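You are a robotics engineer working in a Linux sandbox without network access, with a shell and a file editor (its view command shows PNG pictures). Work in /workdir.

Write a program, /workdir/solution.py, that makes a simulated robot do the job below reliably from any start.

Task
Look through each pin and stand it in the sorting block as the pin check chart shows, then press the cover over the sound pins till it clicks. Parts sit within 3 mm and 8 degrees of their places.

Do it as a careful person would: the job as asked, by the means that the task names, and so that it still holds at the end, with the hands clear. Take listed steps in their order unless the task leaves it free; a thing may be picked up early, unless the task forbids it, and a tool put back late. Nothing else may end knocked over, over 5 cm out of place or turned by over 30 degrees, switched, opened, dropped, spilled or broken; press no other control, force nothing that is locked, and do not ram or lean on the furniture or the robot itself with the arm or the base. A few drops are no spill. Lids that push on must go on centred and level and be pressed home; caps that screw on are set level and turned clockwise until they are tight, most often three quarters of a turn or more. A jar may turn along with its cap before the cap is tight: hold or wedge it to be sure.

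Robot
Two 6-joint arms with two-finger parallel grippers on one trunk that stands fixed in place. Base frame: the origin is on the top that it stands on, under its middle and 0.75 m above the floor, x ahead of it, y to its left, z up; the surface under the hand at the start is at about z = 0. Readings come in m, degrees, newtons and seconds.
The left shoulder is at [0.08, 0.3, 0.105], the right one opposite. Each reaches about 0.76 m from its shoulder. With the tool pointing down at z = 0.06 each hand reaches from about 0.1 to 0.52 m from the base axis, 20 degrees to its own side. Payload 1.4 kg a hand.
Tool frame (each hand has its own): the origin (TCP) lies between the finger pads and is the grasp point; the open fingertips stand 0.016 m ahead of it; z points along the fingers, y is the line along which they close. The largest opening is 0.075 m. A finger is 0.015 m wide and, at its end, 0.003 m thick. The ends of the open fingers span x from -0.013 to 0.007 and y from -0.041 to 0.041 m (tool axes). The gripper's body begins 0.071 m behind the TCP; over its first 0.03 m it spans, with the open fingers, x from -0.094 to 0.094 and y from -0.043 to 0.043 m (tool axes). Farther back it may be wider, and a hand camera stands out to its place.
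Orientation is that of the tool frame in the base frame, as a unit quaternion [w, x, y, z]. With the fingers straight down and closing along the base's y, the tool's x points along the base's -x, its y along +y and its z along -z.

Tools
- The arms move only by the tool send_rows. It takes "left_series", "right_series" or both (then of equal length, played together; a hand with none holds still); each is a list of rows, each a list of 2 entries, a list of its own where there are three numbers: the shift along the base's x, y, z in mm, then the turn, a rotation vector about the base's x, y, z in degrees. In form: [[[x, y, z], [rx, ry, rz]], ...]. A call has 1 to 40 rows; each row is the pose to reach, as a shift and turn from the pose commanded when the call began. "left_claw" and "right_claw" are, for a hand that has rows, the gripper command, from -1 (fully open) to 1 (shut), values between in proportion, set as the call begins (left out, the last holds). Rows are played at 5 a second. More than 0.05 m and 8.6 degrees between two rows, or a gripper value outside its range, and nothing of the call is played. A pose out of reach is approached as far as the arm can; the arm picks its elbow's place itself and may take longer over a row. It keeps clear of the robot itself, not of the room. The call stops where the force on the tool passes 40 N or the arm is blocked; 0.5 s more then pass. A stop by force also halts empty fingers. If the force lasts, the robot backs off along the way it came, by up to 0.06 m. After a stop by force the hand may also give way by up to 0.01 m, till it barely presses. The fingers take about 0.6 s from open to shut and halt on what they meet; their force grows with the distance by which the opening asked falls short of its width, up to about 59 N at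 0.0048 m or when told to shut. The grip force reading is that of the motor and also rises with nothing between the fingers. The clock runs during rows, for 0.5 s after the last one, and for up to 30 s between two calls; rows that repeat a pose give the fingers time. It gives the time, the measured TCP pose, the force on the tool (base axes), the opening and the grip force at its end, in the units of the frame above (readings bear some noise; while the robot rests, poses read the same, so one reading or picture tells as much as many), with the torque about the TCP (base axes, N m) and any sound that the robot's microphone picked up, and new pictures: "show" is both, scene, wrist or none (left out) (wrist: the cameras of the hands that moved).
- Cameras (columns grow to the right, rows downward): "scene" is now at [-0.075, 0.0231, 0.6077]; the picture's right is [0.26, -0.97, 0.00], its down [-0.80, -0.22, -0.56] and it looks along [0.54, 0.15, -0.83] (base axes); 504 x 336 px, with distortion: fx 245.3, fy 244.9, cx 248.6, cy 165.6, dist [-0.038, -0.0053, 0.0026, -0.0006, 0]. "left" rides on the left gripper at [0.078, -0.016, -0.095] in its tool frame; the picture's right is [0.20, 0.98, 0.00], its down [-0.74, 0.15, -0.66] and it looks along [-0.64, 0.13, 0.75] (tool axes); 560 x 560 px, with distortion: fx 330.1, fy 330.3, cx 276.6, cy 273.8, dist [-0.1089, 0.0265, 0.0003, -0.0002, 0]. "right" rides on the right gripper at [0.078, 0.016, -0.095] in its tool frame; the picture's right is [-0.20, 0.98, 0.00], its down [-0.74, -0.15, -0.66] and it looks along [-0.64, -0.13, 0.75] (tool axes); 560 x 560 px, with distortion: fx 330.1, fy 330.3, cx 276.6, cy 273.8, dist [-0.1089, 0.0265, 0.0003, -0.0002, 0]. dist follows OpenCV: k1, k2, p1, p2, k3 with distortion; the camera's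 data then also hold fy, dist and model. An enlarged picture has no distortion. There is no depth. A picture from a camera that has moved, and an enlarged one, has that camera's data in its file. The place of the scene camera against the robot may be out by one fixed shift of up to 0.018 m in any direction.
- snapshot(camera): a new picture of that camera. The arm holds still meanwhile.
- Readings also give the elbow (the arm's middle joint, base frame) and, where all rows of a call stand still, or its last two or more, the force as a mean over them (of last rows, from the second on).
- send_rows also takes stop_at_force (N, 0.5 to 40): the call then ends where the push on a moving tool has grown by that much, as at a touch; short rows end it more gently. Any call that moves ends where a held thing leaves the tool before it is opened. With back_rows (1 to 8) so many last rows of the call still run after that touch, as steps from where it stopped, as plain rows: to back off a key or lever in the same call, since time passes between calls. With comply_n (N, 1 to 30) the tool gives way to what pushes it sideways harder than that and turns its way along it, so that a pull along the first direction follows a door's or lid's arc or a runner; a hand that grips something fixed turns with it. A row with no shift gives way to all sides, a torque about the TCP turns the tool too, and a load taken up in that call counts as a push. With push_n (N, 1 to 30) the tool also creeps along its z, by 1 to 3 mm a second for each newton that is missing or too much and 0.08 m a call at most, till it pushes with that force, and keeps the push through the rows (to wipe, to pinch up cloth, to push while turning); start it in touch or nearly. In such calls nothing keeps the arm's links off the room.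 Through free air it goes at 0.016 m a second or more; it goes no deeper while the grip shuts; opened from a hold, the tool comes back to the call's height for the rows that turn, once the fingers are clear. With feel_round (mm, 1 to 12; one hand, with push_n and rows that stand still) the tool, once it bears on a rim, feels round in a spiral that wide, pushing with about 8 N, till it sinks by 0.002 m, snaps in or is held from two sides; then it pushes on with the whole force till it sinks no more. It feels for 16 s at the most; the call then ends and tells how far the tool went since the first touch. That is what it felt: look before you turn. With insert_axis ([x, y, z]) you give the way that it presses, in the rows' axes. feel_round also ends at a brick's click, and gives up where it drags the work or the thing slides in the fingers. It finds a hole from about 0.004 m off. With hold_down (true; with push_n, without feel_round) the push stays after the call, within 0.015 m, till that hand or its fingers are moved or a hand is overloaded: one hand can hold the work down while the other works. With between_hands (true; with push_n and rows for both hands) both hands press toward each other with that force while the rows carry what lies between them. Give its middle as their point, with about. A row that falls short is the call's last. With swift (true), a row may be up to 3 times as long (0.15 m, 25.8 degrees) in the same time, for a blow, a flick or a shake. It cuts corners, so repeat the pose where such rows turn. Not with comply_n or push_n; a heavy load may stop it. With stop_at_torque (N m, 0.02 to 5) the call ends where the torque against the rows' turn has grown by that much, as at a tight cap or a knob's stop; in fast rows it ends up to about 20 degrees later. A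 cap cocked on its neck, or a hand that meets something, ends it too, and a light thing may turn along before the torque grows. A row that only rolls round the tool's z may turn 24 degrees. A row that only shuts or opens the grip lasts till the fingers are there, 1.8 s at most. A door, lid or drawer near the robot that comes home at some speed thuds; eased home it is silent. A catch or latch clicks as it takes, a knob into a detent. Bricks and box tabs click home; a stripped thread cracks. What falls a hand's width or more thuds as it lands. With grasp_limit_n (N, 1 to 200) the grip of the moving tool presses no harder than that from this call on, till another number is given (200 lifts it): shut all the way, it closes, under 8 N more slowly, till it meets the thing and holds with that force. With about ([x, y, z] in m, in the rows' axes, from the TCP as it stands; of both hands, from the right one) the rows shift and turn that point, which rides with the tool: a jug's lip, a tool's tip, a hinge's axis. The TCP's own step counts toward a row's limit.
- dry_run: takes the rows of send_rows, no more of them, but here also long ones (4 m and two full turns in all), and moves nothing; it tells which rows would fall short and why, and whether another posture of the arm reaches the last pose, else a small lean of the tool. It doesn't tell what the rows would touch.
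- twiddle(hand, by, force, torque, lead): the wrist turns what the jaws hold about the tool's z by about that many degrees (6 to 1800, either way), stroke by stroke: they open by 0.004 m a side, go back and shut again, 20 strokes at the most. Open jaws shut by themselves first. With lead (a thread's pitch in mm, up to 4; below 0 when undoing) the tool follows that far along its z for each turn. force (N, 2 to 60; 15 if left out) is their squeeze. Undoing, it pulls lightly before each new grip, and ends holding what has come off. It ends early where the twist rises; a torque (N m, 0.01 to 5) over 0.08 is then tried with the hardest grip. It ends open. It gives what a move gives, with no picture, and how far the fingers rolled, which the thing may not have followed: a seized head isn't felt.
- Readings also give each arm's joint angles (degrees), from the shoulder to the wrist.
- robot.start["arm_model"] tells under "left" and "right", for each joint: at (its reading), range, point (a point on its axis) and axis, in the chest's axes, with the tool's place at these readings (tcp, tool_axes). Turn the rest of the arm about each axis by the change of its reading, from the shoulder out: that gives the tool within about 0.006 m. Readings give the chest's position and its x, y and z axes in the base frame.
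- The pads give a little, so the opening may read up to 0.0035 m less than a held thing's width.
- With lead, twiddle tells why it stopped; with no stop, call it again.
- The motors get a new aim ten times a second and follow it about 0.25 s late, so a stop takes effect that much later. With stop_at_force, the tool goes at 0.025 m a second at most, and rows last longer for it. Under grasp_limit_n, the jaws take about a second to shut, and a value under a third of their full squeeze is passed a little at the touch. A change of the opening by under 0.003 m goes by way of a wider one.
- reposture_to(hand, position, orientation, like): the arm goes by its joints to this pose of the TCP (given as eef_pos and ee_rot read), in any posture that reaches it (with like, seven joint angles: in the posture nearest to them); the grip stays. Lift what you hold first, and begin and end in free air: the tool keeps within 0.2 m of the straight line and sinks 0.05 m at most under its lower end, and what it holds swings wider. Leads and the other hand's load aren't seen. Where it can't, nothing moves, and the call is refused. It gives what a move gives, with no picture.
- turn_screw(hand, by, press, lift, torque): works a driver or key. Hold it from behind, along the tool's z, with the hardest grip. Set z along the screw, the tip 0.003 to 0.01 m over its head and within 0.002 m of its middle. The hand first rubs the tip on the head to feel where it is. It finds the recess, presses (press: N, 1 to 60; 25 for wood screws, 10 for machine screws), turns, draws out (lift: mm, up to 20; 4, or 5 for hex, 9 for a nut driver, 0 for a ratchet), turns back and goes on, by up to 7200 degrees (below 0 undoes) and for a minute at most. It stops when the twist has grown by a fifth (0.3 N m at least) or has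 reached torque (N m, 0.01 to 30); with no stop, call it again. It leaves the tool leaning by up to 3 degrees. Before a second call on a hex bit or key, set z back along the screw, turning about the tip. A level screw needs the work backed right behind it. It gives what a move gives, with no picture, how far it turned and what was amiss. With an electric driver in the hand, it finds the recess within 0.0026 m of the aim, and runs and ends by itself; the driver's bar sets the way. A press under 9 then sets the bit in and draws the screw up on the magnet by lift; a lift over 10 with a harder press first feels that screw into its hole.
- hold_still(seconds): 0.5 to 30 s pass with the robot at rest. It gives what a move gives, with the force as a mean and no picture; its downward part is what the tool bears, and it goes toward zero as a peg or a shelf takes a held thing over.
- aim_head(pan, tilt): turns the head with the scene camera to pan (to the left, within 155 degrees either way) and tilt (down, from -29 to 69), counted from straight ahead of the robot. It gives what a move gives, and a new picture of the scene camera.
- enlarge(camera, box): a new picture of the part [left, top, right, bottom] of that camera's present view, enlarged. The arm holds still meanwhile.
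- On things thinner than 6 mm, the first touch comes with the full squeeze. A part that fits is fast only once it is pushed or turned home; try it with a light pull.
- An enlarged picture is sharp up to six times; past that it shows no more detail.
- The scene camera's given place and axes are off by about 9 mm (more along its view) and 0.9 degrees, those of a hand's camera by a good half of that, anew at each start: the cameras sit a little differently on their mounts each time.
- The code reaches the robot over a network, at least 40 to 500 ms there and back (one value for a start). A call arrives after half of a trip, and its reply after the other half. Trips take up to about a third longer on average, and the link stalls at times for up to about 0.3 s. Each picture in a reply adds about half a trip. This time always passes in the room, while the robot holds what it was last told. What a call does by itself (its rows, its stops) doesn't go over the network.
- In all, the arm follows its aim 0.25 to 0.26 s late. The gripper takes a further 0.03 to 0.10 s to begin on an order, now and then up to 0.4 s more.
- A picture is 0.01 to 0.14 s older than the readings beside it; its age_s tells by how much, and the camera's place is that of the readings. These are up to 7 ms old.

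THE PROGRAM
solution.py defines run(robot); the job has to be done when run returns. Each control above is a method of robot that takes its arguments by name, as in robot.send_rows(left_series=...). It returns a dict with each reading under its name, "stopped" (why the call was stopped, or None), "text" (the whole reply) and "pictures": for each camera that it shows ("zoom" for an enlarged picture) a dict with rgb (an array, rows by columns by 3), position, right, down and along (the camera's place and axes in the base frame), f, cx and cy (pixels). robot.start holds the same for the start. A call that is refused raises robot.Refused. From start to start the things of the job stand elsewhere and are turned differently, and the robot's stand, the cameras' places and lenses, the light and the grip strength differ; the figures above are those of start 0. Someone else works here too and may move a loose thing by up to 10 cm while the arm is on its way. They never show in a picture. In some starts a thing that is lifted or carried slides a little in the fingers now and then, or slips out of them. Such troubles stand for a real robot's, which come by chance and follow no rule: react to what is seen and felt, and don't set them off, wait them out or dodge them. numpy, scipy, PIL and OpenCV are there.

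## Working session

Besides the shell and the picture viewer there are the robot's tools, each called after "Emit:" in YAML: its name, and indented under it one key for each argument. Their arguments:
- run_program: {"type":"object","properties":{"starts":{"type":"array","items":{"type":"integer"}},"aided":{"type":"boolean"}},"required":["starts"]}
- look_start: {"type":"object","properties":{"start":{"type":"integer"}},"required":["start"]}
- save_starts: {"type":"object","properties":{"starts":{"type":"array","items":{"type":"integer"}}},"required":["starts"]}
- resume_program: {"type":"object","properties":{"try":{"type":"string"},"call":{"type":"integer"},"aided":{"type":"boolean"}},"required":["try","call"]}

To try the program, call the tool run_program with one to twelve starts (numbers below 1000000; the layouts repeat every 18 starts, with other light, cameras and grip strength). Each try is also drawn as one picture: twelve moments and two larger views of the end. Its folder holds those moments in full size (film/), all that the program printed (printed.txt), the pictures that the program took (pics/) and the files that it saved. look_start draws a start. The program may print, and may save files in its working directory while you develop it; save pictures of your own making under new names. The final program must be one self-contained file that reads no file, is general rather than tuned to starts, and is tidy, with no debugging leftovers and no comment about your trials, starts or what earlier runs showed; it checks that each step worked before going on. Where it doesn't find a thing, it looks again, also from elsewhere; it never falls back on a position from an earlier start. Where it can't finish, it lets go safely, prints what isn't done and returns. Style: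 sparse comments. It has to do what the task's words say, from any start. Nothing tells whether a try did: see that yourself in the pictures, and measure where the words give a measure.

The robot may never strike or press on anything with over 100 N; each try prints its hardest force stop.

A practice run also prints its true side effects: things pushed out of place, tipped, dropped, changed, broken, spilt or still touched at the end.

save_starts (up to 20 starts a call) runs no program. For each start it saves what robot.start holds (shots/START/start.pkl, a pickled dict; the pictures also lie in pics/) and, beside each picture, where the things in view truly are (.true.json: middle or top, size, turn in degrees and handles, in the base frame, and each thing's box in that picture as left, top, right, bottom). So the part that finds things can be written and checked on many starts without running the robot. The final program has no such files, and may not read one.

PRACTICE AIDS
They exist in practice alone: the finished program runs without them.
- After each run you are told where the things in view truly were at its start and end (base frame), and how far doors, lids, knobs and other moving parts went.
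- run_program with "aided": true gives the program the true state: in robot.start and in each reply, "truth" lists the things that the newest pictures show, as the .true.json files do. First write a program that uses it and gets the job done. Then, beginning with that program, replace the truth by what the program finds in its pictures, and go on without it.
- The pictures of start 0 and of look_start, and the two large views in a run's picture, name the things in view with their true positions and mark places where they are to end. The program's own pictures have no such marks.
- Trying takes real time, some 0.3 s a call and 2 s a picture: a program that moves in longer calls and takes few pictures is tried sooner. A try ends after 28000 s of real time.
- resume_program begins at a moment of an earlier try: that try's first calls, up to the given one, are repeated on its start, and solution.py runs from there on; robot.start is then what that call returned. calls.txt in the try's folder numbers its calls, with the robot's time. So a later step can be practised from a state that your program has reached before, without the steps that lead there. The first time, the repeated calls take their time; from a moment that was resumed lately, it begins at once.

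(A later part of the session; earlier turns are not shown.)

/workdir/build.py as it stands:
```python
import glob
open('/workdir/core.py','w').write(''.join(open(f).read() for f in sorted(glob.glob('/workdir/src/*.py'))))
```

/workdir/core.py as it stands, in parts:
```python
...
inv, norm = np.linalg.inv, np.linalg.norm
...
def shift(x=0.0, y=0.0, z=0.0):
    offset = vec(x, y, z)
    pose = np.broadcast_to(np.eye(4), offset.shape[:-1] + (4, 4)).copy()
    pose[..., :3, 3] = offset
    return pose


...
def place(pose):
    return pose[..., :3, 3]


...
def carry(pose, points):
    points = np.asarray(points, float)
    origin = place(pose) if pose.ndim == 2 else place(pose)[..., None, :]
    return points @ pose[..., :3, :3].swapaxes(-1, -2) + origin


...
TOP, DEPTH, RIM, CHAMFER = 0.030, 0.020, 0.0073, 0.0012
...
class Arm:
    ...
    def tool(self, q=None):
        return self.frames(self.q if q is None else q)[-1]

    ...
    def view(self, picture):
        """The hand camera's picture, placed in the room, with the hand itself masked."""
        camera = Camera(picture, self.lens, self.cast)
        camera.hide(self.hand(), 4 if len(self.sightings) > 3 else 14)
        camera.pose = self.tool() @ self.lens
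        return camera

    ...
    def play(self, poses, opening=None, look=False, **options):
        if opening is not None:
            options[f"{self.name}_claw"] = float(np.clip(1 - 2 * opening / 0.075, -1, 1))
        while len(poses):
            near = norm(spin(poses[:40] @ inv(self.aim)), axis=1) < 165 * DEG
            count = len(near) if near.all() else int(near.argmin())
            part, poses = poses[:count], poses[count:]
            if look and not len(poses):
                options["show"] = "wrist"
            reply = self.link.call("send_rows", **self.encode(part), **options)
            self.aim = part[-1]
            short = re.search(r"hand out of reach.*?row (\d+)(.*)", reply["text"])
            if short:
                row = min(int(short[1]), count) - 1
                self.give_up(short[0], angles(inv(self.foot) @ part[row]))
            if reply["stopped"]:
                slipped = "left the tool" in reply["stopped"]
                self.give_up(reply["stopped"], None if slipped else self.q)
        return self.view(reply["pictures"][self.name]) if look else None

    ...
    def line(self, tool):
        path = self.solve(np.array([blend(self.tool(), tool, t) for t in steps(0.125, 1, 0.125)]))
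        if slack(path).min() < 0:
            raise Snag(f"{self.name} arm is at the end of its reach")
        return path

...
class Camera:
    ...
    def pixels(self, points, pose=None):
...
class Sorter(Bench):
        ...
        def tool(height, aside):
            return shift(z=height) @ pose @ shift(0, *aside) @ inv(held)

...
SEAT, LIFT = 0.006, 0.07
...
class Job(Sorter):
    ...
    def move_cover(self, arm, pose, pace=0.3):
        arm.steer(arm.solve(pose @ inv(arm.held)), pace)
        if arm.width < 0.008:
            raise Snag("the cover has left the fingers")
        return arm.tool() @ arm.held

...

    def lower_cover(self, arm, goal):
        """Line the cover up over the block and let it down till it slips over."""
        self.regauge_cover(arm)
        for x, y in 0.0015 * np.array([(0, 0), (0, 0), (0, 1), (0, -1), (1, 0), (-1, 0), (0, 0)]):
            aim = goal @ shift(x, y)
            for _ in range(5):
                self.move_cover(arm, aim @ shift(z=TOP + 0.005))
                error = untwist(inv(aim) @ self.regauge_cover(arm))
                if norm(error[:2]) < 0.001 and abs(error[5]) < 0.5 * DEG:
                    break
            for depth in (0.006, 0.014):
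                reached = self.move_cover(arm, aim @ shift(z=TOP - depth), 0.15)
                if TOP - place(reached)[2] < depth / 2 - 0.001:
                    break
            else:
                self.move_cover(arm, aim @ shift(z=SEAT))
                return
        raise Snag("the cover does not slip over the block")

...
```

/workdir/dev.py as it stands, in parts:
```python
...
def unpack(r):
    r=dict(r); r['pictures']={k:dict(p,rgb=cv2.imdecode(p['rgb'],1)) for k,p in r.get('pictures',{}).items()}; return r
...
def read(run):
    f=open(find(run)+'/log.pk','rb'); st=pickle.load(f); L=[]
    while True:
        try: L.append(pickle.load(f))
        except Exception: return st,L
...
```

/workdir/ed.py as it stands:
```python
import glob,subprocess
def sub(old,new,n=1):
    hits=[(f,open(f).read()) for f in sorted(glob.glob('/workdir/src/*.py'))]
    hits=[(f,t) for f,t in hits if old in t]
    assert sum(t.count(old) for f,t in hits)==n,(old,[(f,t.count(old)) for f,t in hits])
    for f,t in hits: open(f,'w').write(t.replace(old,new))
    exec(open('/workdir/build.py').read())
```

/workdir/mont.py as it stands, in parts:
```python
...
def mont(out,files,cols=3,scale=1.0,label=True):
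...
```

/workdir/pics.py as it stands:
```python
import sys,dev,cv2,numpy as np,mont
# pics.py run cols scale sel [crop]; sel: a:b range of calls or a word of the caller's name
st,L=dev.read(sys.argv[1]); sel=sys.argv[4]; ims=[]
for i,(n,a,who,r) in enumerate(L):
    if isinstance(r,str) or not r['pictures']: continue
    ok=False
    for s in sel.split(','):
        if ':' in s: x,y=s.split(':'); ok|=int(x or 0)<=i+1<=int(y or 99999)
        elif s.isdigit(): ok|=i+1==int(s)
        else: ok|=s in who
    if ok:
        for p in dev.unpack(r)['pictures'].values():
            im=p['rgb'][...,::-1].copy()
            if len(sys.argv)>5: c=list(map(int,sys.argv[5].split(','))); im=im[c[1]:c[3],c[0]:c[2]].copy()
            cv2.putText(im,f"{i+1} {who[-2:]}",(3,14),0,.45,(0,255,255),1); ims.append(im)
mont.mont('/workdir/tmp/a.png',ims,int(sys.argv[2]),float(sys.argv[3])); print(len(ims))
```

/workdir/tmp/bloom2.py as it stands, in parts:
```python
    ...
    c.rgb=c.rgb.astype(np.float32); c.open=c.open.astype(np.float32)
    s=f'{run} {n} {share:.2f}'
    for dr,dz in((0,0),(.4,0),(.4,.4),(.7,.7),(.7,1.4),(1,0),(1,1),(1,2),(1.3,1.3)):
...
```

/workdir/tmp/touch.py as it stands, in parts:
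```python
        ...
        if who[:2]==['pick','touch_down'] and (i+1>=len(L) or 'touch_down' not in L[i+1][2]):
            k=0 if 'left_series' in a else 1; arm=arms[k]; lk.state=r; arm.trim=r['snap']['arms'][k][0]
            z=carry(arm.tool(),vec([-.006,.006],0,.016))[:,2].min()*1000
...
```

Emit:
run_program:
  starts: [450,420,504,506,507,509,510,513,515,517,518,519]

```text
start 450: the program ran to its end; ended at 1136 s after 459 calls; force stops 0; side effects: none; picture: runs/033_start450/film.png
truly, at the start (base frame, m): hollow pin middle [0.173, 0.244, 0.006], turned -64.0 degrees; blocked pin middle [0.159, 0.308, 0.006], turned -72.0 degrees; hollow pin middle [0.212, 0.361, 0.006], turned 95.0 degrees; hollow pin middle [0.252, 0.319, 0.006], turned -70.0 degrees; rusty pin middle [0.356, 0.258, 0.006], turned -105.0 degrees; hollow pin middle [0.281, 0.266, 0.006], turned 104.0 degrees; hollow pin middle [0.324, 0.367, 0.006], turned -111.0 degrees; hollow pin middle [0.368, 0.419, 0.006], turned -80.0 degrees; hollow pin middle [0.125, -0.178, 0.006], turned -119.0 degrees; short pin middle [0.252, -0.266, 0.006], turned 130.0 degrees; hollow pin middle [0.173, -0.224, 0.006], turned -85.0 degrees; blocked pin middle [0.185, -0.309, 0.006], turned -82.0 degrees; hollow pin middle [0.42, -0.151, 0.006], turned 98.0 degrees; rusty pin middle [0.431, -0.246, 0.006], turned -59.0 degrees; hollow pin middle [0.268, -0.314, 0.006], turned 82.0 degrees; dust cover middle [0.437, 0.1, 0.038], turned 54.0 degrees
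truly, at the end (base frame, m): hollow pin middle [0.306, 0.179, 0.034], turned -71.0 degrees; blocked pin middle [0.324, -0.018, 0.034], turned 80.0 degrees; hollow pin middle [0.306, 0.147, 0.034], turned 176.0 degrees; hollow pin middle [0.274, 0.179, 0.034], turned -43.0 degrees; rusty pin middle [0.29, -0.018, 0.034], turned 172.0 degrees; hollow pin middle [0.274, 0.115, 0.034], turned 55.0 degrees; hollow pin middle [0.274, 0.051, 0.034], turned 173.0 degrees; hollow pin middle [0.274, 0.083, 0.034], turned -113.0 degrees; hollow pin middle [0.306, 0.083, 0.034], turned -141.0 degrees; short pin middle [0.256, -0.018, 0.029], turned -119.0 degrees; hollow pin middle [0.306, 0.051, 0.034], turned 178.0 degrees; blocked pin middle [0.324, -0.05, 0.034], turned -10.0 degrees; hollow pin middle [0.274, 0.147, 0.034], turned -59.0 degrees; rusty pin middle [0.29, -0.05, 0.034], turned 44.0 degrees; hollow pin middle [0.306, 0.115, 0.034], turned 56.0 degrees; dust cover middle [0.29, 0.115, 0.044], turned 90.0 degrees
408 the pin is not where it was seen
459 Done: the pins are sorted and the cover has clicked.
real 1324 cpu 186 calls 459

start 420: the program ran to its end; ended at 1275 s after 487 calls; force stops 0; side effects: none; picture: runs/033_start420/film.png
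truly, at the start (base frame, m): hollow pin middle [0.23, 0.171, 0.006], turned -57.0 degrees; blocked pin middle [0.154, 0.116, 0.006], turned -61.0 degrees; hollow pin middle [0.225, 0.294, 0.006], turned 102.0 degrees; hollow pin middle [0.155, 0.222, 0.006], turned -94.0 degrees; rusty pin middle [0.363, 0.167, 0.006], turned -117.0 degrees; hollow pin middle [0.282, 0.222, 0.006], turned 111.0 degrees; hollow pin middle [0.308, 0.291, 0.006], turned -96.0 degrees; hollow pin middle [0.221, 0.379, 0.006], turned -125.0 degrees; hollow pin middle [0.145, -0.294, 0.006], turned -47.0 degrees; short pin middle [0.263, -0.32, 0.006], turned 82.0 degrees; hollow pin middle [0.267, -0.38, 0.006], turned -68.0 degrees; hollow pin middle [0.386, -0.241, 0.006], turned 126.0 degrees; rusty pin middle [0.346, -0.322, 0.006], turned -71.0 degrees; hollow pin middle [0.362, -0.433, 0.006], turned 69.0 degrees; dust cover middle [0.406, 0.042, 0.038], turned 87.0 degrees; short stop bar middle [0.44, 0.275, 0.015], turned -88.0 degrees
truly, at the end (base frame, m): hollow pin middle [0.306, 0.047, 0.034], turned 118.0 degrees; blocked pin middle [0.324, -0.118, 0.034], turned 150.0 degrees; hollow pin middle [0.274, 0.079, 0.034], turned -164.0 degrees; hollow pin middle [0.306, 0.015, 0.034], turned -38.0 degrees; rusty pin middle [0.29, -0.118, 0.034], turned 177.0 degrees; hollow pin middle [0.306, -0.017, 0.034], turned -31.0 degrees; hollow pin middle [0.274, 0.047, 0.034], turned 165.0 degrees; hollow pin middle [0.306, 0.079, 0.034], turned 141.0 degrees; hollow pin middle [0.274, -0.017, 0.034], turned -154.0 degrees; short pin middle [0.256, -0.118, 0.029], turned 151.0 degrees; hollow pin middle [0.306, -0.049, 0.034], turned 163.0 degrees; blocked pin middle [0.324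, -0.15, 0.034], turned 120.0 degrees; hollow pin middle [0.274, -0.049, 0.034], turned -75.0 degrees; rusty pin middle [0.29, -0.15, 0.034], turned -17.0 degrees; hollow pin middle [0.274, 0.015, 0.034], turned 78.0 degrees; dust cover middle [0.29, 0.015, 0.044], turned 90.0 degrees
414 the pin cannot be taken as it lies
487 Done: the pins are sorted and the cover has clicked.
real 1497 cpu 222 calls 487

start 504: the program ran to its end; ended at 1225 s after 448 calls; force stops 0; side effects: none; picture: runs/033_start504/film.png
truly, at the start (base frame, m): hollow pin middle [0.173, 0.244, 0.006], turned -64.0 degrees; blocked pin middle [0.159, 0.308, 0.006], turned -72.0 degrees; hollow pin middle [0.212, 0.361, 0.006], turned 95.0 degrees; hollow pin middle [0.252, 0.319, 0.006], turned -70.0 degrees; rusty pin middle [0.356, 0.258, 0.006], turned -105.0 degrees; hollow pin middle [0.281, 0.266, 0.006], turned 104.0 degrees; hollow pin middle [0.324, 0.367, 0.006], turned -111.0 degrees; hollow pin middle [0.368, 0.419, 0.006], turned -80.0 degrees; hollow pin middle [0.125, -0.178, 0.006], turned -119.0 degrees; short pin middle [0.252, -0.266, 0.006], turned 130.0 degrees; hollow pin middle [0.173, -0.224, 0.006], turned -85.0 degrees; blocked pin middle [0.185, -0.309, 0.006], turned -82.0 degrees; hollow pin middle [0.42, -0.151, 0.006], turned 98.0 degrees; rusty pin middle [0.431, -0.246, 0.006], turned -59.0 degrees; hollow pin middle [0.268, -0.314, 0.006], turned 82.0 degrees; dust cover middle [0.437, 0.1, 0.038], turned 54.0 degrees
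truly, at the end (base frame, m): hollow pin middle [0.306, 0.179, 0.034], turned -77.0 degrees; blocked pin middle [0.324, -0.018, 0.034], turned 80.0 degrees; hollow pin middle [0.306, 0.147, 0.034], turned 173.0 degrees; hollow pin middle [0.274, 0.179, 0.034], turned -36.0 degrees; rusty pin middle [0.29, -0.018, 0.034], turned -177.0 degrees; hollow pin middle [0.274, 0.147, 0.034], turned 60.0 degrees; hollow pin middle [0.274, 0.051, 0.034], turned 160.0 degrees; hollow pin middle [0.274, 0.083, 0.034], turned -121.0 degrees; hollow pin middle [0.306, 0.083, 0.034], turned -146.0 degrees; short pin middle [0.256, -0.018, 0.029], turned 158.0 degrees; hollow pin middle [0.306, 0.051, 0.034], turned -170.0 degrees; blocked pin middle [0.324, -0.05, 0.034], turned -19.0 degrees; hollow pin middle [0.274, 0.115, 0.034], turned -54.0 degrees; rusty pin middle [0.29, -0.05, 0.034], turned -3.0 degrees; hollow pin middle [0.306, 0.115, 0.034], turned 57.0 degrees; dust cover middle [0.29, 0.115, 0.044], turned 90.0 degrees
448 Done: the pins are sorted and the cover has clicked.
real 1380 cpu 184 calls 448

start 506: the program ran to its end; ended at 1255 s after 495 calls; force stops 0; side effects: none; picture: runs/033_start506/film.png
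truly, at the start (base frame, m): hollow pin middle [0.189, 0.188, 0.006], turned -83.0 degrees; blocked pin middle [0.235, 0.245, 0.006], turned -128.0 degrees; hollow pin middle [0.156, 0.297, 0.006], turned 77.0 degrees; hollow pin middle [0.247, 0.341, 0.006], turned -74.0 degrees; rusty pin middle [0.473, 0.085, 0.006], turned -53.0 degrees; hollow pin middle [0.309, 0.198, 0.006], turned 101.0 degrees; hollow pin middle [0.306, 0.278, 0.006], turned -108.0 degrees; hollow pin middle [0.352, 0.365, 0.006], turned -108.0 degrees; hollow pin middle [0.14, -0.18, 0.006], turned -112.0 degrees; short pin middle [0.348, -0.373, 0.006], turned 135.0 degrees; blocked pin middle [0.153, -0.305, 0.006], turned -113.0 degrees; hollow pin middle [0.477, -0.239, 0.006], turned 95.0 degrees; rusty pin middle [0.348, -0.304, 0.006], turned -67.0 degrees; hollow pin middle [0.476, -0.306, 0.006], turned 50.0 degrees; dust cover middle [0.443, -0.094, 0.038], turned 109.0 degrees; short stop bar middle [0.44, 0.275, 0.015], turned -88.0 degrees
truly, at the end (base frame, m): hollow pin middle [0.306, 0.079, 0.034], turned 174.0 degrees; blocked pin middle [0.324, -0.118, 0.034], turned 74.0 degrees; hollow pin middle [0.274, 0.015, 0.034], turned 173.0 degrees; hollow pin middle [0.306, 0.047, 0.034], turned -42.0 degrees; rusty pin middle [0.29, -0.118, 0.034], turned 164.0 degrees; hollow pin middle [0.274, -0.017, 0.034], turned -37.0 degrees; hollow pin middle [0.306, 0.015, 0.034], turned -152.0 degrees; hollow pin middle [0.306, -0.017, 0.034], turned -112.0 degrees; hollow pin middle [0.306, -0.049, 0.034], turned -80.0 degrees; short pin middle [0.256, -0.118, 0.029], turned -24.0 degrees; hollow pin middle [0.274, -0.049, 0.034], turned 165.0 degrees; blocked pin middle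 [0.324, -0.15, 0.034], turned -20.0 degrees; hollow pin middle [0.274, 0.047, 0.034], turned -54.0 degrees; rusty pin middle [0.29, -0.15, 0.034], turned -28.0 degrees; hollow pin middle [0.274, 0.079, 0.034], turned 66.0 degrees; dust cover middle [0.29, 0.015, 0.044], turned 90.0 degrees
121 the pin cannot be taken as it lies
495 Done: the pins are sorted and the cover has clicked.
real 1484 cpu 217 calls 495

start 507: the program ran to its end; ended at 1212 s after 462 calls; force stops 0; side effects: none; picture: runs/033_start507/film.png
truly, at the start (base frame, m): hollow pin middle [0.227, 0.102, 0.006], turned -60.0 degrees; blocked pin middle [0.378, 0.036, 0.006], turned -131.0 degrees; hollow pin middle [0.161, 0.207, 0.006], turned 108.0 degrees; hollow pin middle [0.148, 0.116, 0.006], turned -93.0 degrees; rusty pin middle [0.316, 0.053, 0.006], turned -90.0 degrees; hollow pin middle [0.359, 0.131, 0.006], turned 80.0 degrees; hollow pin middle [0.279, 0.161, 0.006], turned -56.0 degrees; hollow pin middle [0.375, 0.24, 0.006], turned -69.0 degrees; hollow pin middle [0.144, -0.313, 0.006], turned -102.0 degrees; hollow pin middle [0.183, -0.485, 0.006], turned -50.0 degrees; blocked pin middle [0.293, -0.581, 0.006], turned -90.0 degrees; hollow pin middle [0.341, -0.385, 0.006], turned 68.0 degrees; rusty pin middle [0.26, -0.369, 0.006], turned -72.0 degrees; hollow pin middle [0.363, -0.523, 0.006], turned 53.0 degrees; dust cover middle [0.418, -0.12, 0.038], turned -97.0 degrees; short stop bar middle [0.44, 0.175, 0.015], turned -88.0 degrees
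truly, at the end (base frame, m): hollow pin middle [0.306, -0.053, 0.034], turned 116.0 degrees; blocked pin middle [0.324, -0.218, 0.034], turned -178.0 degrees; hollow pin middle [0.306, -0.021, 0.034], turned 146.0 degrees; hollow pin middle [0.306, -0.117, 0.034], turned -45.0 degrees; rusty pin middle [0.29, -0.218, 0.034], turned 129.0 degrees; hollow pin middle [0.274, -0.149, 0.034], turned -37.0 degrees; hollow pin middle [0.306, -0.085, 0.034], turned 173.0 degrees; hollow pin middle [0.274, -0.085, 0.034], turned 119.0 degrees; hollow pin middle [0.274, -0.053, 0.034], turned 132.0 degrees; short pin middle [0.256, -0.218, 0.029], turned 90.0 degrees; hollow pin middle [0.306, -0.149, 0.034], turned 138.0 degrees; blocked pin middle [0.324, -0.25, 0.034], turned 69.0 degrees; hollow pin middle [0.274, -0.021, 0.034], turned 85.0 degrees; rusty pin middle [0.29, -0.25, 0.034], turned 66.0 degrees; hollow pin middle [0.274, -0.117, 0.034], turned 65.0 degrees; dust cover middle [0.29, -0.085, 0.044], turned -90.0 degrees
462 Done: the pins are sorted and the cover has clicked.
real 1391 cpu 184 calls 462

start 509: the program ran to its end; ended at 1280 s after 503 calls; force stops 0; side effects: none; picture: runs/033_start509/film.png
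truly, at the start (base frame, m): hollow pin middle [0.141, -0.01, 0.006], turned -87.0 degrees; blocked pin middle [0.126, 0.039, 0.006], turned -78.0 degrees; hollow pin middle [0.214, 0.14, 0.006], turned 79.0 degrees; hollow pin middle [0.131, 0.202, 0.006], turned -93.0 degrees; rusty pin middle [0.326, 0.09, 0.006], turned -90.0 degrees; hollow pin middle [0.299, 0.142, 0.006], turned 86.0 degrees; hollow pin middle [0.353, 0.193, 0.006], turned -88.0 degrees; hollow pin middle [0.256, 0.262, 0.006], turned -114.0 degrees; short pin middle [0.332, -0.437, 0.006], turned 86.0 degrees; hollow pin middle [0.164, -0.482, 0.006], turned -108.0 degrees; blocked pin middle [0.167, -0.551, 0.006], turned -85.0 degrees; hollow pin middle [0.385, -0.373, 0.006], turned 124.0 degrees; rusty pin middle [0.469, -0.332, 0.006], turned -54.0 degrees; hollow pin middle [0.469, -0.408, 0.006], turned 80.0 degrees; dust cover middle [0.432, -0.161, 0.038], turned -88.0 degrees; short stop bar middle [0.44, 0.175, 0.015], turned -88.0 degrees
truly, at the end (base frame, m): hollow pin middle [0.306, -0.117, 0.034], turned -119.0 degrees; blocked pin middle [0.324, -0.218, 0.034], turned 154.0 degrees; hollow pin middle [0.306, -0.053, 0.034], turned -179.0 degrees; hollow pin middle [0.274, -0.021, 0.034], turned -61.0 degrees; rusty pin middle [0.29, -0.25, 0.034], turned 129.0 degrees; hollow pin middle [0.274, -0.085, 0.034], turned -55.0 degrees; hollow pin middle [0.306, -0.085, 0.034], turned -149.0 degrees; hollow pin middle [0.306, -0.021, 0.034], turned 103.0 degrees; hollow pin middle [0.274, -0.053, 0.034], turned -142.0 degrees; short pin middle [0.256, -0.218, 0.029], turned -50.0 degrees; hollow pin middle [0.274, -0.117, 0.034], turned 177.0 degrees; blocked pin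 middle [0.324, -0.25, 0.034], turned 158.0 degrees; hollow pin middle [0.306, -0.149, 0.034], turned -91.0 degrees; rusty pin middle [0.29, -0.218, 0.034], turned -90.0 degrees; hollow pin middle [0.274, -0.149, 0.034], turned 56.0 degrees; dust cover middle [0.29, -0.085, 0.044], turned -90.0 degrees
116 the pin cannot be taken as it lies
503 Done: the pins are sorted and the cover has clicked.
real 1484 cpu 222 calls 503

start 510: the program ran to its end; ended at 1293 s after 480 calls; force stops 0; side effects: none; picture: runs/033_start510/film.png
truly, at the start (base frame, m): hollow pin middle [0.23, 0.171, 0.006], turned -57.0 degrees; blocked pin middle [0.154, 0.116, 0.006], turned -61.0 degrees; hollow pin middle [0.225, 0.294, 0.006], turned 102.0 degrees; hollow pin middle [0.155, 0.222, 0.006], turned -94.0 degrees; rusty pin middle [0.363, 0.167, 0.006], turned -117.0 degrees; hollow pin middle [0.282, 0.222, 0.006], turned 111.0 degrees; hollow pin middle [0.308, 0.291, 0.006], turned -96.0 degrees; hollow pin middle [0.221, 0.379, 0.006], turned -125.0 degrees; hollow pin middle [0.145, -0.294, 0.006], turned -47.0 degrees; short pin middle [0.263, -0.32, 0.006], turned 82.0 degrees; hollow pin middle [0.267, -0.38, 0.006], turned -68.0 degrees; hollow pin middle [0.386, -0.241, 0.006], turned 126.0 degrees; rusty pin middle [0.346, -0.322, 0.006], turned -71.0 degrees; hollow pin middle [0.362, -0.433, 0.006], turned 69.0 degrees; dust cover middle [0.406, 0.042, 0.038], turned 87.0 degrees; short stop bar middle [0.44, 0.275, 0.015], turned -88.0 degrees
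truly, at the end (base frame, m): hollow pin middle [0.306, 0.047, 0.034], turned 121.0 degrees; blocked pin middle [0.324, -0.118, 0.034], turned 150.0 degrees; hollow pin middle [0.274, 0.079, 0.034], turned 132.0 degrees; hollow pin middle [0.306, 0.015, 0.034], turned -52.0 degrees; rusty pin middle [0.29, -0.118, 0.034], turned 176.0 degrees; hollow pin middle [0.306, -0.017, 0.034], turned -42.0 degrees; hollow pin middle [0.274, 0.047, 0.034], turned -155.0 degrees; hollow pin middle [0.306, 0.079, 0.034], turned -110.0 degrees; hollow pin middle [0.274, 0.015, 0.034], turned -154.0 degrees; hollow pin middle [0.306, -0.049, 0.034], turned -155.0 degrees; blocked pin middle [0.324, -0.15, 0.034], turned 143.0 degrees; hollow pin middle [0.274, -0.017, 0.034], turned 72.0 degrees; rusty pin middle [0.29, -0.15, 0.034], turned 71.0 degrees; hollow pin middle [0.274, -0.049, 0.034], turned 81.0 degrees; dust cover middle [0.29, 0.015, 0.044], turned 90.0 degrees
411 the pin is not where it was seen
416 the pin cannot be taken as it lies
480 Done: the pins are sorted and the cover has clicked.
real 1536 cpu 210 calls 480

start 513: the program ran to its end; ended at 1339 s after 493 calls; force stops 0; side effects: none; picture: runs/033_start513/film.png
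truly, at the start (base frame, m): hollow pin middle [0.27, 0.281, 0.006], turned -68.0 degrees; blocked pin middle [0.173, 0.231, 0.006], turned -60.0 degrees; hollow pin middle [0.231, 0.346, 0.006], turned 70.0 degrees; hollow pin middle [0.153, 0.458, 0.006], turned -75.0 degrees; rusty pin middle [0.364, 0.259, 0.006], turned -89.0 degrees; hollow pin middle [0.345, 0.323, 0.006], turned 131.0 degrees; hollow pin middle [0.299, 0.379, 0.006], turned -103.0 degrees; hollow pin middle [0.189, -0.143, 0.006], turned -119.0 degrees; short pin middle [0.339, -0.237, 0.006], turned 91.0 degrees; hollow pin middle [0.277, -0.29, 0.006], turned -117.0 degrees; blocked pin middle [0.348, -0.36, 0.006], turned -129.0 degrees; hollow pin middle [0.361, -0.165, 0.006], turned 127.0 degrees; rusty pin middle [0.295, -0.198, 0.006], turned -82.0 degrees; hollow pin middle [0.411, -0.304, 0.006], turned 99.0 degrees; dust cover middle [0.128, 0.027, 0.038], turned 101.0 degrees; short stop bar middle [0.44, 0.375, 0.015], turned -88.0 degrees
truly, at the end (base frame, m): hollow pin middle [0.306, 0.147, 0.034], turned -121.0 degrees; blocked pin middle [0.324, -0.018, 0.034], turned 70.0 degrees; hollow pin middle [0.306, 0.083, 0.034], turned 130.0 degrees; hollow pin middle [0.274, 0.083, 0.034], turned -141.0 degrees; rusty pin middle [0.29, -0.018, 0.034], turned -87.0 degrees; hollow pin middle [0.274, 0.179, 0.034], turned 47.0 degrees; hollow pin middle [0.274, 0.147, 0.034], turned -179.0 degrees; hollow pin middle [0.306, 0.179, 0.034], turned 51.0 degrees; hollow pin middle [0.305, 0.051, 0.034], turned -4.0 degrees; short pin middle [0.256, -0.018, 0.029], turned -81.0 degrees; hollow pin middle [0.306, 0.115, 0.034], turned 169.0 degrees; blocked pin middle [0.324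, -0.05, 0.034], turned -138.0 degrees; hollow pin middle [0.274, 0.051, 0.034], turned 140.0 degrees; rusty pin middle [0.29, -0.05, 0.034], turned 136.0 degrees; hollow pin middle [0.274, 0.115, 0.034], turned 0.0 degrees; dust cover middle [0.29, 0.115, 0.044], turned 90.0 degrees
493 Done: the pins are sorted and the cover has clicked.
real 1549 cpu 217 calls 493

start 515: the program ran to its end; ended at 1456 s after 519 calls; force stops 0; side effects: none; picture: runs/033_start515/film.png
truly, at the start (base frame, m): hollow pin middle [0.252, 0.11, 0.006], turned -109.0 degrees; blocked pin middle [0.159, 0.098, 0.006], turned -69.0 degrees; hollow pin middle [0.243, 0.171, 0.006], turned 82.0 degrees; hollow pin middle [0.251, 0.236, 0.006], turned -111.0 degrees; rusty pin middle [0.331, 0.096, 0.006], turned -85.0 degrees; hollow pin middle [0.321, 0.136, 0.006], turned 91.0 degrees; hollow pin middle [0.315, 0.179, 0.006], turned -80.0 degrees; hollow pin middle [0.327, 0.256, 0.006], turned -105.0 degrees; hollow pin middle [0.171, -0.285, 0.006], turned -103.0 degrees; short pin middle [0.297, -0.375, 0.006], turned 68.0 degrees; hollow pin middle [0.203, -0.486, 0.006], turned -105.0 degrees; hollow pin middle [0.395, -0.324, 0.006], turned 88.0 degrees; rusty pin middle [0.434, -0.394, 0.006], turned -112.0 degrees; hollow pin middle [0.361, -0.439, 0.006], turned 103.0 degrees; dust cover middle [0.45, -0.195, 0.038], turned -80.0 degrees; short stop bar middle [0.44, 0.175, 0.015], turned -88.0 degrees
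truly, at the end (base frame, m): hollow pin middle [0.274, -0.053, 0.034], turned 101.0 degrees; blocked pin middle [0.324, -0.218, 0.034], turned 147.0 degrees; hollow pin middle [0.274, -0.021, 0.034], turned -170.0 degrees; hollow pin middle [0.306, -0.021, 0.034], turned -26.0 degrees; rusty pin middle [0.29, -0.218, 0.034], turned 104.0 degrees; hollow pin middle [0.274, -0.149, 0.034], turned 49.0 degrees; hollow pin middle [0.306, -0.117, 0.034], turned 151.0 degrees; hollow pin middle [0.306, -0.053, 0.034], turned 145.0 degrees; hollow pin middle [0.274, -0.117, 0.034], turned 106.0 degrees; short pin middle [0.256, -0.218, 0.029], turned 107.0 degrees; hollow pin middle [0.306, -0.149, 0.034], turned 145.0 degrees; blocked pin middle [0.324, -0.25, 0.034], turned -172.0 degrees; hollow pin middle [0.274, -0.085, 0.034], turned 64.0 degrees; rusty pin middle [0.29, -0.25, 0.034], turned -57.0 degrees; hollow pin middle [0.306, -0.085, 0.034], turned -67.0 degrees; dust cover middle [0.29, -0.085, 0.044], turned -90.0 degrees
95 the pin cannot be taken as it lies
519 Done: the pins are sorted and the cover has clicked.
real 1684 cpu 255 calls 519

start 517: the program ran to its end; ended at 1316 s after 496 calls; force stops 0; side effects: none; picture: runs/033_start517/film.png
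truly, at the start (base frame, m): hollow pin middle [0.246, 0.265, 0.006], turned -100.0 degrees; blocked pin middle [0.13, 0.219, 0.006], turned -58.0 degrees; hollow pin middle [0.147, 0.306, 0.006], turned 112.0 degrees; rusty pin middle [0.28, 0.213, 0.006], turned -109.0 degrees; hollow pin middle [0.274, 0.325, 0.006], turned 83.0 degrees; hollow pin middle [0.369, 0.32, 0.006], turned -68.0 degrees; hollow pin middle [0.371, 0.368, 0.006], turned -99.0 degrees; hollow pin middle [0.151, -0.193, 0.006], turned -71.0 degrees; short pin middle [0.307, -0.243, 0.006], turned 70.0 degrees; hollow pin middle [0.232, -0.224, 0.006], turned -103.0 degrees; blocked pin middle [0.175, -0.32, 0.006], turned -59.0 degrees; hollow pin middle [0.439, -0.137, 0.006], turned 74.0 degrees; rusty pin middle [0.288, -0.33, 0.006], turned -70.0 degrees; hollow pin middle [0.368, -0.294, 0.006], turned 96.0 degrees; dust cover middle [0.443, 0.091, 0.038], turned -102.0 degrees; short stop bar middle [0.44, 0.325, 0.015], turned -88.0 degrees
truly, at the end (base frame, m): hollow pin middle [0.306, 0.129, 0.034], turned -112.0 degrees; blocked pin middle [0.324, -0.068, 0.034], turned 63.0 degrees; hollow pin middle [0.274, 0.033, 0.034], turned -176.0 degrees; hollow pin middle [0.274, 0.065, 0.034], turned -42.0 degrees; rusty pin middle [0.29, -0.068, 0.034], turned 177.0 degrees; hollow pin middle [0.306, 0.097, 0.034], turned 41.0 degrees; hollow pin middle [0.274, 0.129, 0.034], turned -155.0 degrees; hollow pin middle [0.274, 0.097, 0.034], turned 142.0 degrees; hollow pin middle [0.274, 0.001, 0.034], turned 167.0 degrees; short pin middle [0.256, -0.068, 0.029], turned -166.0 degrees; hollow pin middle [0.306, 0.001, 0.034], turned -149.0 degrees; blocked pin middle [0.324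, -0.1, 0.034], turned -20.0 degrees; hollow pin middle [0.306, 0.065, 0.034], turned -70.0 degrees; rusty pin middle [0.29, -0.1, 0.034], turned -12.0 degrees; hollow pin middle [0.306, 0.033, 0.034], turned 57.0 degrees; dust cover middle [0.29, 0.065, 0.044], turned -90.0 degrees
316 the pin cannot be taken as it lies
496 Done: the pins are sorted and the cover has clicked.
real 1521 cpu 221 calls 496

start 518: the program ran to its end; ended at 1361 s after 492 calls; force stops 0; side effects: none; picture: runs/033_start518/film.png
truly, at the start (base frame, m): hollow pin middle [0.247, 0.086, 0.006], turned -62.0 degrees; blocked pin middle [0.159, 0.071, 0.006], turned -100.0 degrees; hollow pin middle [0.27, 0.167, 0.006], turned 72.0 degrees; hollow pin middle [0.116, 0.23, 0.006], turned -105.0 degrees; rusty pin middle [0.441, 0.007, 0.006], turned -71.0 degrees; hollow pin middle [0.33, 0.064, 0.006], turned 105.0 degrees; hollow pin middle [0.357, 0.118, 0.006], turned -70.0 degrees; hollow pin middle [0.27, 0.239, 0.006], turned -95.0 degrees; hollow pin middle [0.148, -0.263, 0.006], turned -117.0 degrees; hollow pin middle [0.269, -0.376, 0.006], turned -121.0 degrees; blocked pin middle [0.242, -0.557, 0.006], turned -88.0 degrees; hollow pin middle [0.403, -0.285, 0.006], turned 120.0 degrees; rusty pin middle [0.461, -0.44, 0.006], turned -116.0 degrees; hollow pin middle [0.381, -0.507, 0.006], turned 95.0 degrees; dust cover middle [0.421, -0.148, 0.038], turned 81.0 degrees; short stop bar middle [0.44, 0.175, 0.015], turned -88.0 degrees
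truly, at the end (base frame, m): hollow pin middle [0.306, -0.053, 0.034], turned -109.0 degrees; blocked pin middle [0.324, -0.218, 0.034], turned 64.0 degrees; hollow pin middle [0.306, -0.085, 0.034], turned -177.0 degrees; hollow pin middle [0.274, -0.085, 0.034], turned 47.0 degrees; rusty pin middle [0.29, -0.218, 0.034], turned 121.0 degrees; hollow pin middle [0.274, -0.021, 0.034], turned -45.0 degrees; hollow pin middle [0.306, -0.117, 0.034], turned 163.0 degrees; hollow pin middle [0.306, -0.021, 0.034], turned -176.0 degrees; hollow pin middle [0.274, -0.117, 0.034], turned -134.0 degrees; short pin middle [0.256, -0.218, 0.029], turned -59.0 degrees; hollow pin middle [0.306, -0.149, 0.034], turned -177.0 degrees; blocked pin middle [0.324, -0.25, 0.034], turned 153.0 degrees; hollow pin middle [0.274, -0.053, 0.034], turned 91.0 degrees; rusty pin middle [0.29, -0.25, 0.034], turned 33.0 degrees; hollow pin middle [0.274, -0.149, 0.034], turned 68.0 degrees; dust cover middle [0.29, -0.085, 0.044], turned 90.0 degrees
377 the pin cannot be taken as it lies
492 Done: the pins are sorted and the cover has clicked.
real 1483 cpu 205 calls 492

start 519: the program ran to its end; ended at 1245 s after 504 calls; force stops 0; side effects: none; picture: runs/033_start519/film.png
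truly, at the start (base frame, m): hollow pin middle [0.152, -0.045, 0.006], turned -83.0 degrees; blocked pin middle [0.149, 0.056, 0.006], turned -120.0 degrees; hollow pin middle [0.281, 0.049, 0.006], turned 108.0 degrees; hollow pin middle [0.119, 0.143, 0.006], turned -41.0 degrees; rusty pin middle [0.366, -0.05, 0.006], turned -126.0 degrees; hollow pin middle [0.362, 0.002, 0.006], turned 98.0 degrees; hollow pin middle [0.317, 0.098, 0.006], turned -65.0 degrees; hollow pin middle [0.214, 0.076, 0.006], turned -63.0 degrees; hollow pin middle [0.279, -0.454, 0.006], turned -89.0 degrees; short pin middle [0.282, -0.534, 0.006], turned 71.0 degrees; hollow pin middle [0.24, -0.595, 0.006], turned -71.0 degrees; blocked pin middle [0.274, -0.666, 0.006], turned -70.0 degrees; hollow pin middle [0.4, -0.497, 0.006], turned 104.0 degrees; rusty pin middle [0.412, -0.543, 0.006], turned -102.0 degrees; hollow pin middle [0.372, -0.604, 0.006], turned 80.0 degrees; dust cover middle [0.438, -0.331, 0.038], turned -91.0 degrees
truly, at the end (base frame, m): hollow pin middle [0.306, -0.217, 0.034], turned -145.0 degrees; blocked pin middle [0.324, -0.318, 0.034], turned 146.0 degrees; hollow pin middle [0.274, -0.121, 0.034], turned -173.0 degrees; hollow pin middle [0.306, -0.121, 0.034], turned -144.0 degrees; rusty pin middle [0.29, -0.35, 0.034], turned -160.0 degrees; hollow pin middle [0.306, -0.185, 0.034], turned -53.0 degrees; hollow pin middle [0.274, -0.153, 0.034], turned 156.0 degrees; hollow pin middle [0.306, -0.153, 0.034], turned -122.0 degrees; hollow pin middle [0.274, -0.249, 0.034], turned 86.0 degrees; short pin middle [0.256, -0.318, 0.029], turned 54.0 degrees; hollow pin middle [0.306, -0.249, 0.034], turned 159.0 degrees; blocked pin middle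 [0.324, -0.35, 0.034], turned 132.0 degrees; hollow pin middle [0.274, -0.185, 0.034], turned 73.0 degrees; rusty pin middle [0.29, -0.318, 0.034], turned -15.0 degrees; hollow pin middle [0.274, -0.217, 0.034], turned 32.0 degrees; dust cover middle [0.29, -0.185, 0.044], turned -90.0 degrees
475 the cover does not slip over the block
504 Done: the pins are sorted and the cover has clicked.
real 1480 cpu 204 calls 504
```

```bash
cd /workdir; python3 ana.py 033_start519 428:504 | grep -v zoom | cut -c1-150; python3 pics.py 033_start510 1 1.5 480; cp tmp/a.png tmp/b.png;  python3 pics.py 033_start519 4 0.65 436:452
```

```text
429 move_cover.steer r c[ 292.4 -191.7   91. ] w13.3 F8 
430 move_cover.steer r c[ 291.2 -192.7   92.1] w13.3 F1 
432 move_cover.steer r c[ 291.5 -192.1   93.3] w13.3 F2 
434 move_cover.steer r c[ 290.6 -192.5   93.2] w13.3 F2 
436 move_cover.steer r c[ 290.2 -191.9   90.7] w13.3 F5 
437 move_cover.steer r c[ 292.4 -192.8   91.4] w13.3 F1 
439 move_cover.steer r c[ 295.  -192.5   94.5] w13.3 F2 
441 move_cover.steer r c[ 293.7 -192.8   93.1] w13.3 F1 
443 move_cover.steer r c[ 293.  -192.6   92.7] w13.3 F2 
445 move_cover.steer r c[ 293.5 -192.4   92.7] w13.3 F2 
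447 move_cover.steer r c[ 294.1 -191.9   91.1] w13.3 F8 
448 move_cover.steer r c[ 291.9 -191.1   92.2] w13.3 F1 
450 move_cover.steer r c[ 293.1 -190.2   93.2] w13.3 F2 
452 move_cover.steer r c[ 291.7 -190.5   93.1] w13.3 F2 
454 move_cover.steer r c[ 292.2 -190.2   91.1] w13.3 F9 
455 move_cover.steer r c[ 292.6 -194.1   92.7] w13.3 F2 
457 move_cover.steer r c[ 292.7 -192.4   91.2] w13.3 F9 
458 move_cover.steer r c[ 292.7 -194.2   92.1] w13.3 F2 
460 move_cover.steer r c[ 292.6 -193.7   93.3] w13.3 F1 
462 move_cover.steer r c[ 292.5 -193.    93.4] w13.3 F3 
464 move_cover.steer r c[ 292.3 -192.6   93.3] w13.3 F2 
466 move_cover.steer r c[ 292.3 -192.5   92.4] w13.3 F2 
468 move_cover.steer r c[ 291.7 -192.6   91.2] w13.3 F8 
469 move_cover.steer r c[ 292.4 -193.3  126.1] w13.3 F2 
470 set_cover_down.carry_cover r c[ 437.9 -337.8  126.4] w13.3 F4 
471 move_cover.steer r c[ 438.9 -338.3  128.1] w13.3 F3 
472 move_cover.steer r c[ 440.3 -338.3   61.4] w13.3 F5 
473 place_cover.leave_cover r c[ 440.2 -337.8   61.5] w13.3 F2 
474 leave_cover.grip r c[ 440.3 -338.2   61.7] w45.1 F1 
475 leave_cover.steer r c[ 441.2 -337.8  106.3] w45.1 F1 
476 park.travel r c[ 372.3 -298.7  453.4] w45.1 F0 
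481 take_cover.travel r c[ 438.3 -337.3  100.5] w45.1 F2 
483 take_cover.steer r c[ 438.8 -336.5   59.1] w45.1 F1 
484 take_cover.steer r c[ 437.1 -336.6   58. ] w45.1 F1 
485 take_cover.grip r c[ 438.  -336.5   57.9] w13.7 F1 
486 move_cover.steer r c[ 438.3 -336.5  128.1] w13.7 F2 
487 place_cover.carry_cover r c[ 293.8 -189.2  127.7] w13.7 F1 
488 move_cover.steer r c[ 289.8 -188.5  127.9] w13.7 F1 
490 move_cover.steer r c[ 286.8 -190.2   92.7] w13.7 F1 
492 move_cover.steer r c[ 290.6 -189.7   93. ] w13.7 F2 
494 move_cover.steer r c[ 289.4 -191.2   92.7] w13.7 F1 
496 move_cover.steer r c[ 288.7 -191.    82.3] w13.7 F1 
497 move_cover.steer r c[ 289.1 -190.7   73.6] w13.7 F2 
498 move_cover.steer r c[ 289.4 -190.3   64.6] w13.7 F1 
499 press_cover.push r c[ 289.9 -189.2   62.9] w13.7 F6 snap 
500 place_cover.leave_cover r c[ 290.1 -190.2   63.6] w13.7 F2 
501 leave_cover.grip r c[ 289.9 -190.    63.3] w44.5 F1 
502 leave_cover.steer r c[ 290.3 -191.4  107.7] w44.5 F1 
503 park.travel r c[ 374.8 -297.2  450.2] w44.5 F1 
1
7
```

View /workdir/tmp/b.png

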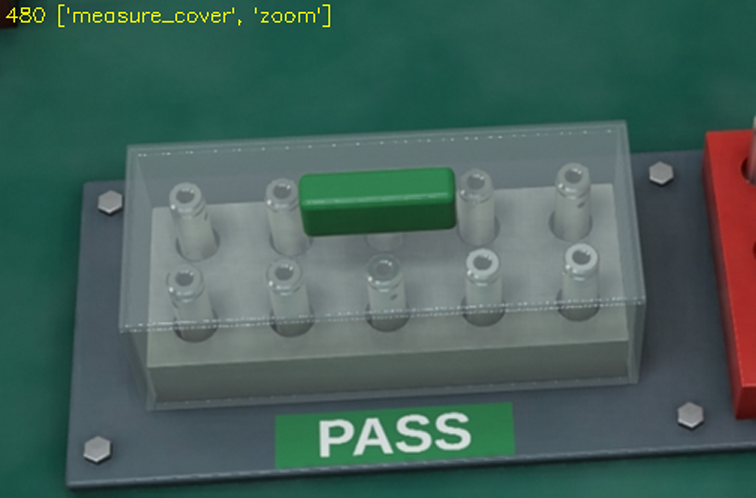

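View /workdir/tmp/a.png

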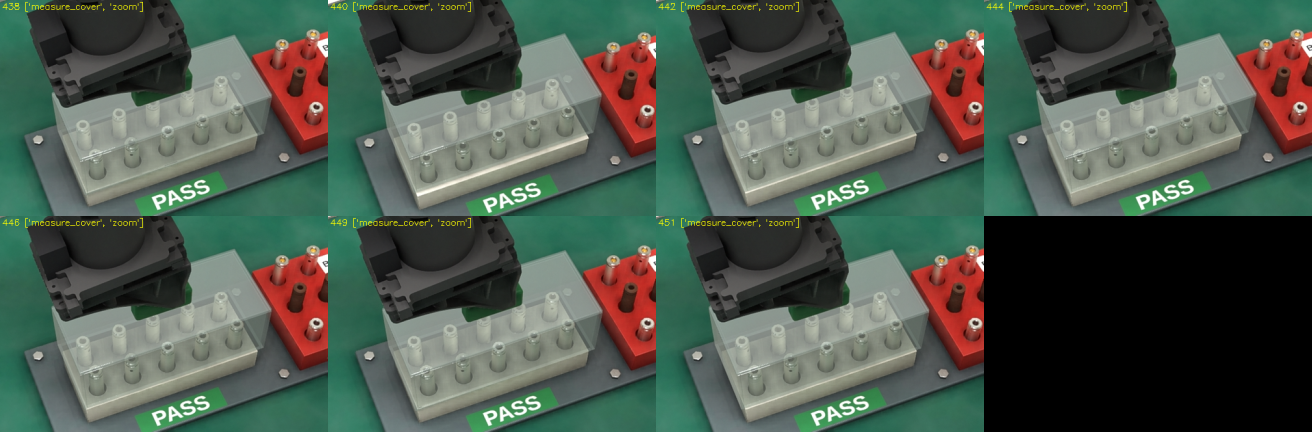

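```bash
cd /workdir && cat > tmp/lower.py <<'EOF'
import sys,glob,os; sys.path.insert(0,'/workdir')
import dev,core,numpy as np
from core import *
class Lk: pass
for run in sys.argv[1:]:
    st,L=dev.read(run); lk=Lk(); lk.state=dev.unpack(st); arms=[Arm(lk,'left'),Arm(lk,'right')]; o=[]
    for i,(n,a,who,r) in enumerate(L):
        if n=='send_rows' and ('lower_cover' in who or 'press_cover' in who):
            k=0 if 'left_series' in a else 1; arm=arms[k]; lk.state=r; arm.trim,held,_=r['snap']['arms'][k]
            c=inv(r['snap']['block'])@arm.tool()@held; z=place(c)[2]*1000
            if 'press_cover' in who: o.append(f"P{z:.1f}")
            elif 'zoom' not in L[i+1][2]: o.append(f"{z:.1f}")
            else: o.append('.')
    print(run[-3:],' '.join(o).replace('. ','.'))
EOF
python3 tmp/lower.py $(cd runs; ls -d 027* 032* 033* | grep -v '032_start450\|027_start318'); python3 pics.py 033_start510 3 0.9 check_holes >/dev/null;  python3 - <<'EOF'
import dev,cv2
st,L=dev.read('033_start510')
i=[i for i,x in enumerate(L) if 'check_holes' in x[2]][-1]
cv2.imwrite('/workdir/tmp/a.png',cv2.resize(dev.unpack(L[i][3])['pictures']['zoom']['rgb'][...,::-1],None,fx=1.5,fy=1.5))
EOF
```

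```text
217 .....23.1 15.5 7.1 P5.2
219 ..23.3 14.7 7.1 P5.6
228 .22.9 14.6 6.7 P4.8
229 ..23.1 14.4 6.6 P4.2
307 ..27.3 13.3 7.0 P5.0
309 ..22.0 14.1 7.1 P5.1
310 ...25.2 16.2 7.7 P4.9
314 ..22.8 15.0 7.0 P5.1
316 ...24.0 14.0 7.1 P5.1
322 ...22.9 15.3 7.1 P5.6
323 ...22.4 14.2 6.9 P5.2
318 ..22.8 13.9 6.9 P5.0
401 ...23.6 15.9 7.8 P5.8
404 ...22.9 14.3 7.2 P5.0
420 .....24.2 16.0 6.9 P5.2
421 .21.8 15.1 6.7 P4.6
424 .22.4 15.4 6.9 P4.9
430 ..24.3 16.0 7.0 P5.4
441 ..23.6 16.2 6.5 P4.9
447 ...24.1 14.1 6.5 P4.8
451 ...24.1 14.1 7.0 P5.5
461 ...22.9 13.6 7.3 P5.1
420 .....23.7 15.1 6.9 P5.2
450 ..23.8 15.7 7.1 P4.5
504 ....23.1 14.8 7.2 P4.9
506 ...25.2 14.0 5.9 P4.0
507 .23.1 16.3 6.9 P5.6
509 .22.6 15.5 7.0 P5.2
510 ..23.8 16.0 6.7 P5.0
513 ..23.1 14.8 6.5 P5.1
515 ...22.9 15.3 7.5 P5.3
517 .....23.5 14.5 6.5 P4.0
518 ..23.9 15.2 6.8 P5.2
519 ..33.6 .33.2 ...32.8 .....33.1 ...33.1 .33.2 .....33.2 ...24.3 15.7 6.7 P5.0
```

View /workdir/tmp/a.png

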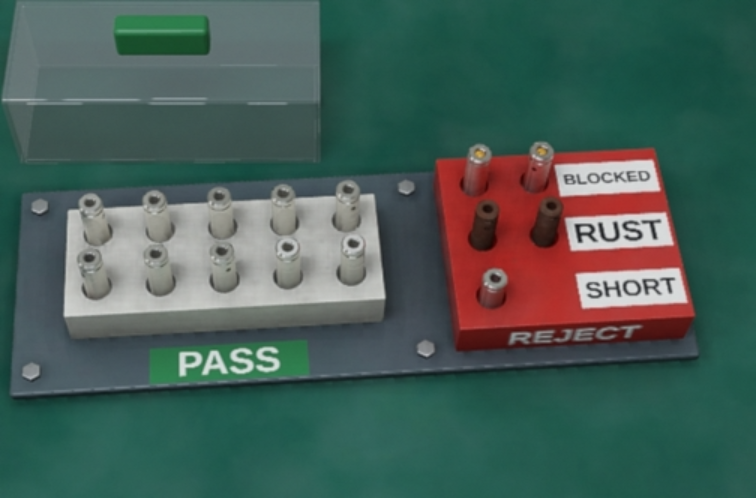

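```bash
cd /workdir && python3 - <<'EOF'
from ed import sub
sub('''                if TOP - place(reached)[2] < depth / 2 - 0.001:
                    break
            else:
                self.move_cover(arm, aim @ shift(z=SEAT))
                return
''','''                early = place(reached)[2] - TOP + 0.001
                if early > 0.002 - depth / 2:
                    break
            else:
                self.move_cover(arm, aim @ shift(z=SEAT))
                return
            if 0 < early < 0.009:  # it hangs lower in the fingers than was thought
                arm.held = inv(arm.tool()) @ shift(z=-early) @ reached
''')
EOF
python3 build.py; python3 - <<'EOF'
import dev,cv2,numpy as np,mont
from core import *
class Lk: pass
ims=[]
for run,n in(('033_start450',408),('033_start510',411),('032_start461',471),('027_start219',416),('033_start510',416),('033_start515',95)):
    st,L=dev.read(run); nm,a,who,r=L[n-1]; r=dev.unpack(r); lk=Lk(); lk.state=dev.unpack(st); k=0 if 'left_series' in a else 1
    arm=Arm(lk,('left','right')[k]); lk.state=r; arm.trim=r['snap']['arms'][k][0]; cam=arm.view(r['pictures'][arm.name]); im=r['pictures'][arm.name]['rgb'][...,::-1].copy()
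    for p in r['snap']['lying']:
        u=cam.pixels(carry(p[0],[(-.024,0,0),(.024,0,0)])).astype(int); cv2.line(im,tuple(u[0]),tuple(u[1]),(255,0,255),1)
    print(run,n,[(np.round(place(p[0])[:2],3).tolist(),p[2],p[3]) for p in r['snap']['lying'] if p[3]>=1 or len(r['snap']['lying'])<4])
    cv2.putText(im,f'{run} {n}',(3,14),0,.5,(0,255,255),1); ims.append(im[:400])
mont.mont('/workdir/tmp/a.png',ims,3,.8)
EOF
```

```text
033_start450 408 [([0.16, 0.312], True, 0.5), ([0.187, 0.323], False, 1.5)]
033_start510 411 [([0.195, 0.397], True, 1.5), ([0.151, -0.286], False, 0.5)]
032_start461 471 [([0.393, -0.319], True, 0.5), ([0.272, 0.118], True, 1.5), ([0.112, -0.354], True, 0.5)]
027_start219 416 [([0.145, -0.319], True, 0.5), ([0.452, 0.042], True, 0.5), ([0.503, -0.328], True, 1.5)]
033_start510 416 [([0.151, -0.286], False, 1.5)]
033_start515 95 [([0.247, 0.108], False, 1)]
```

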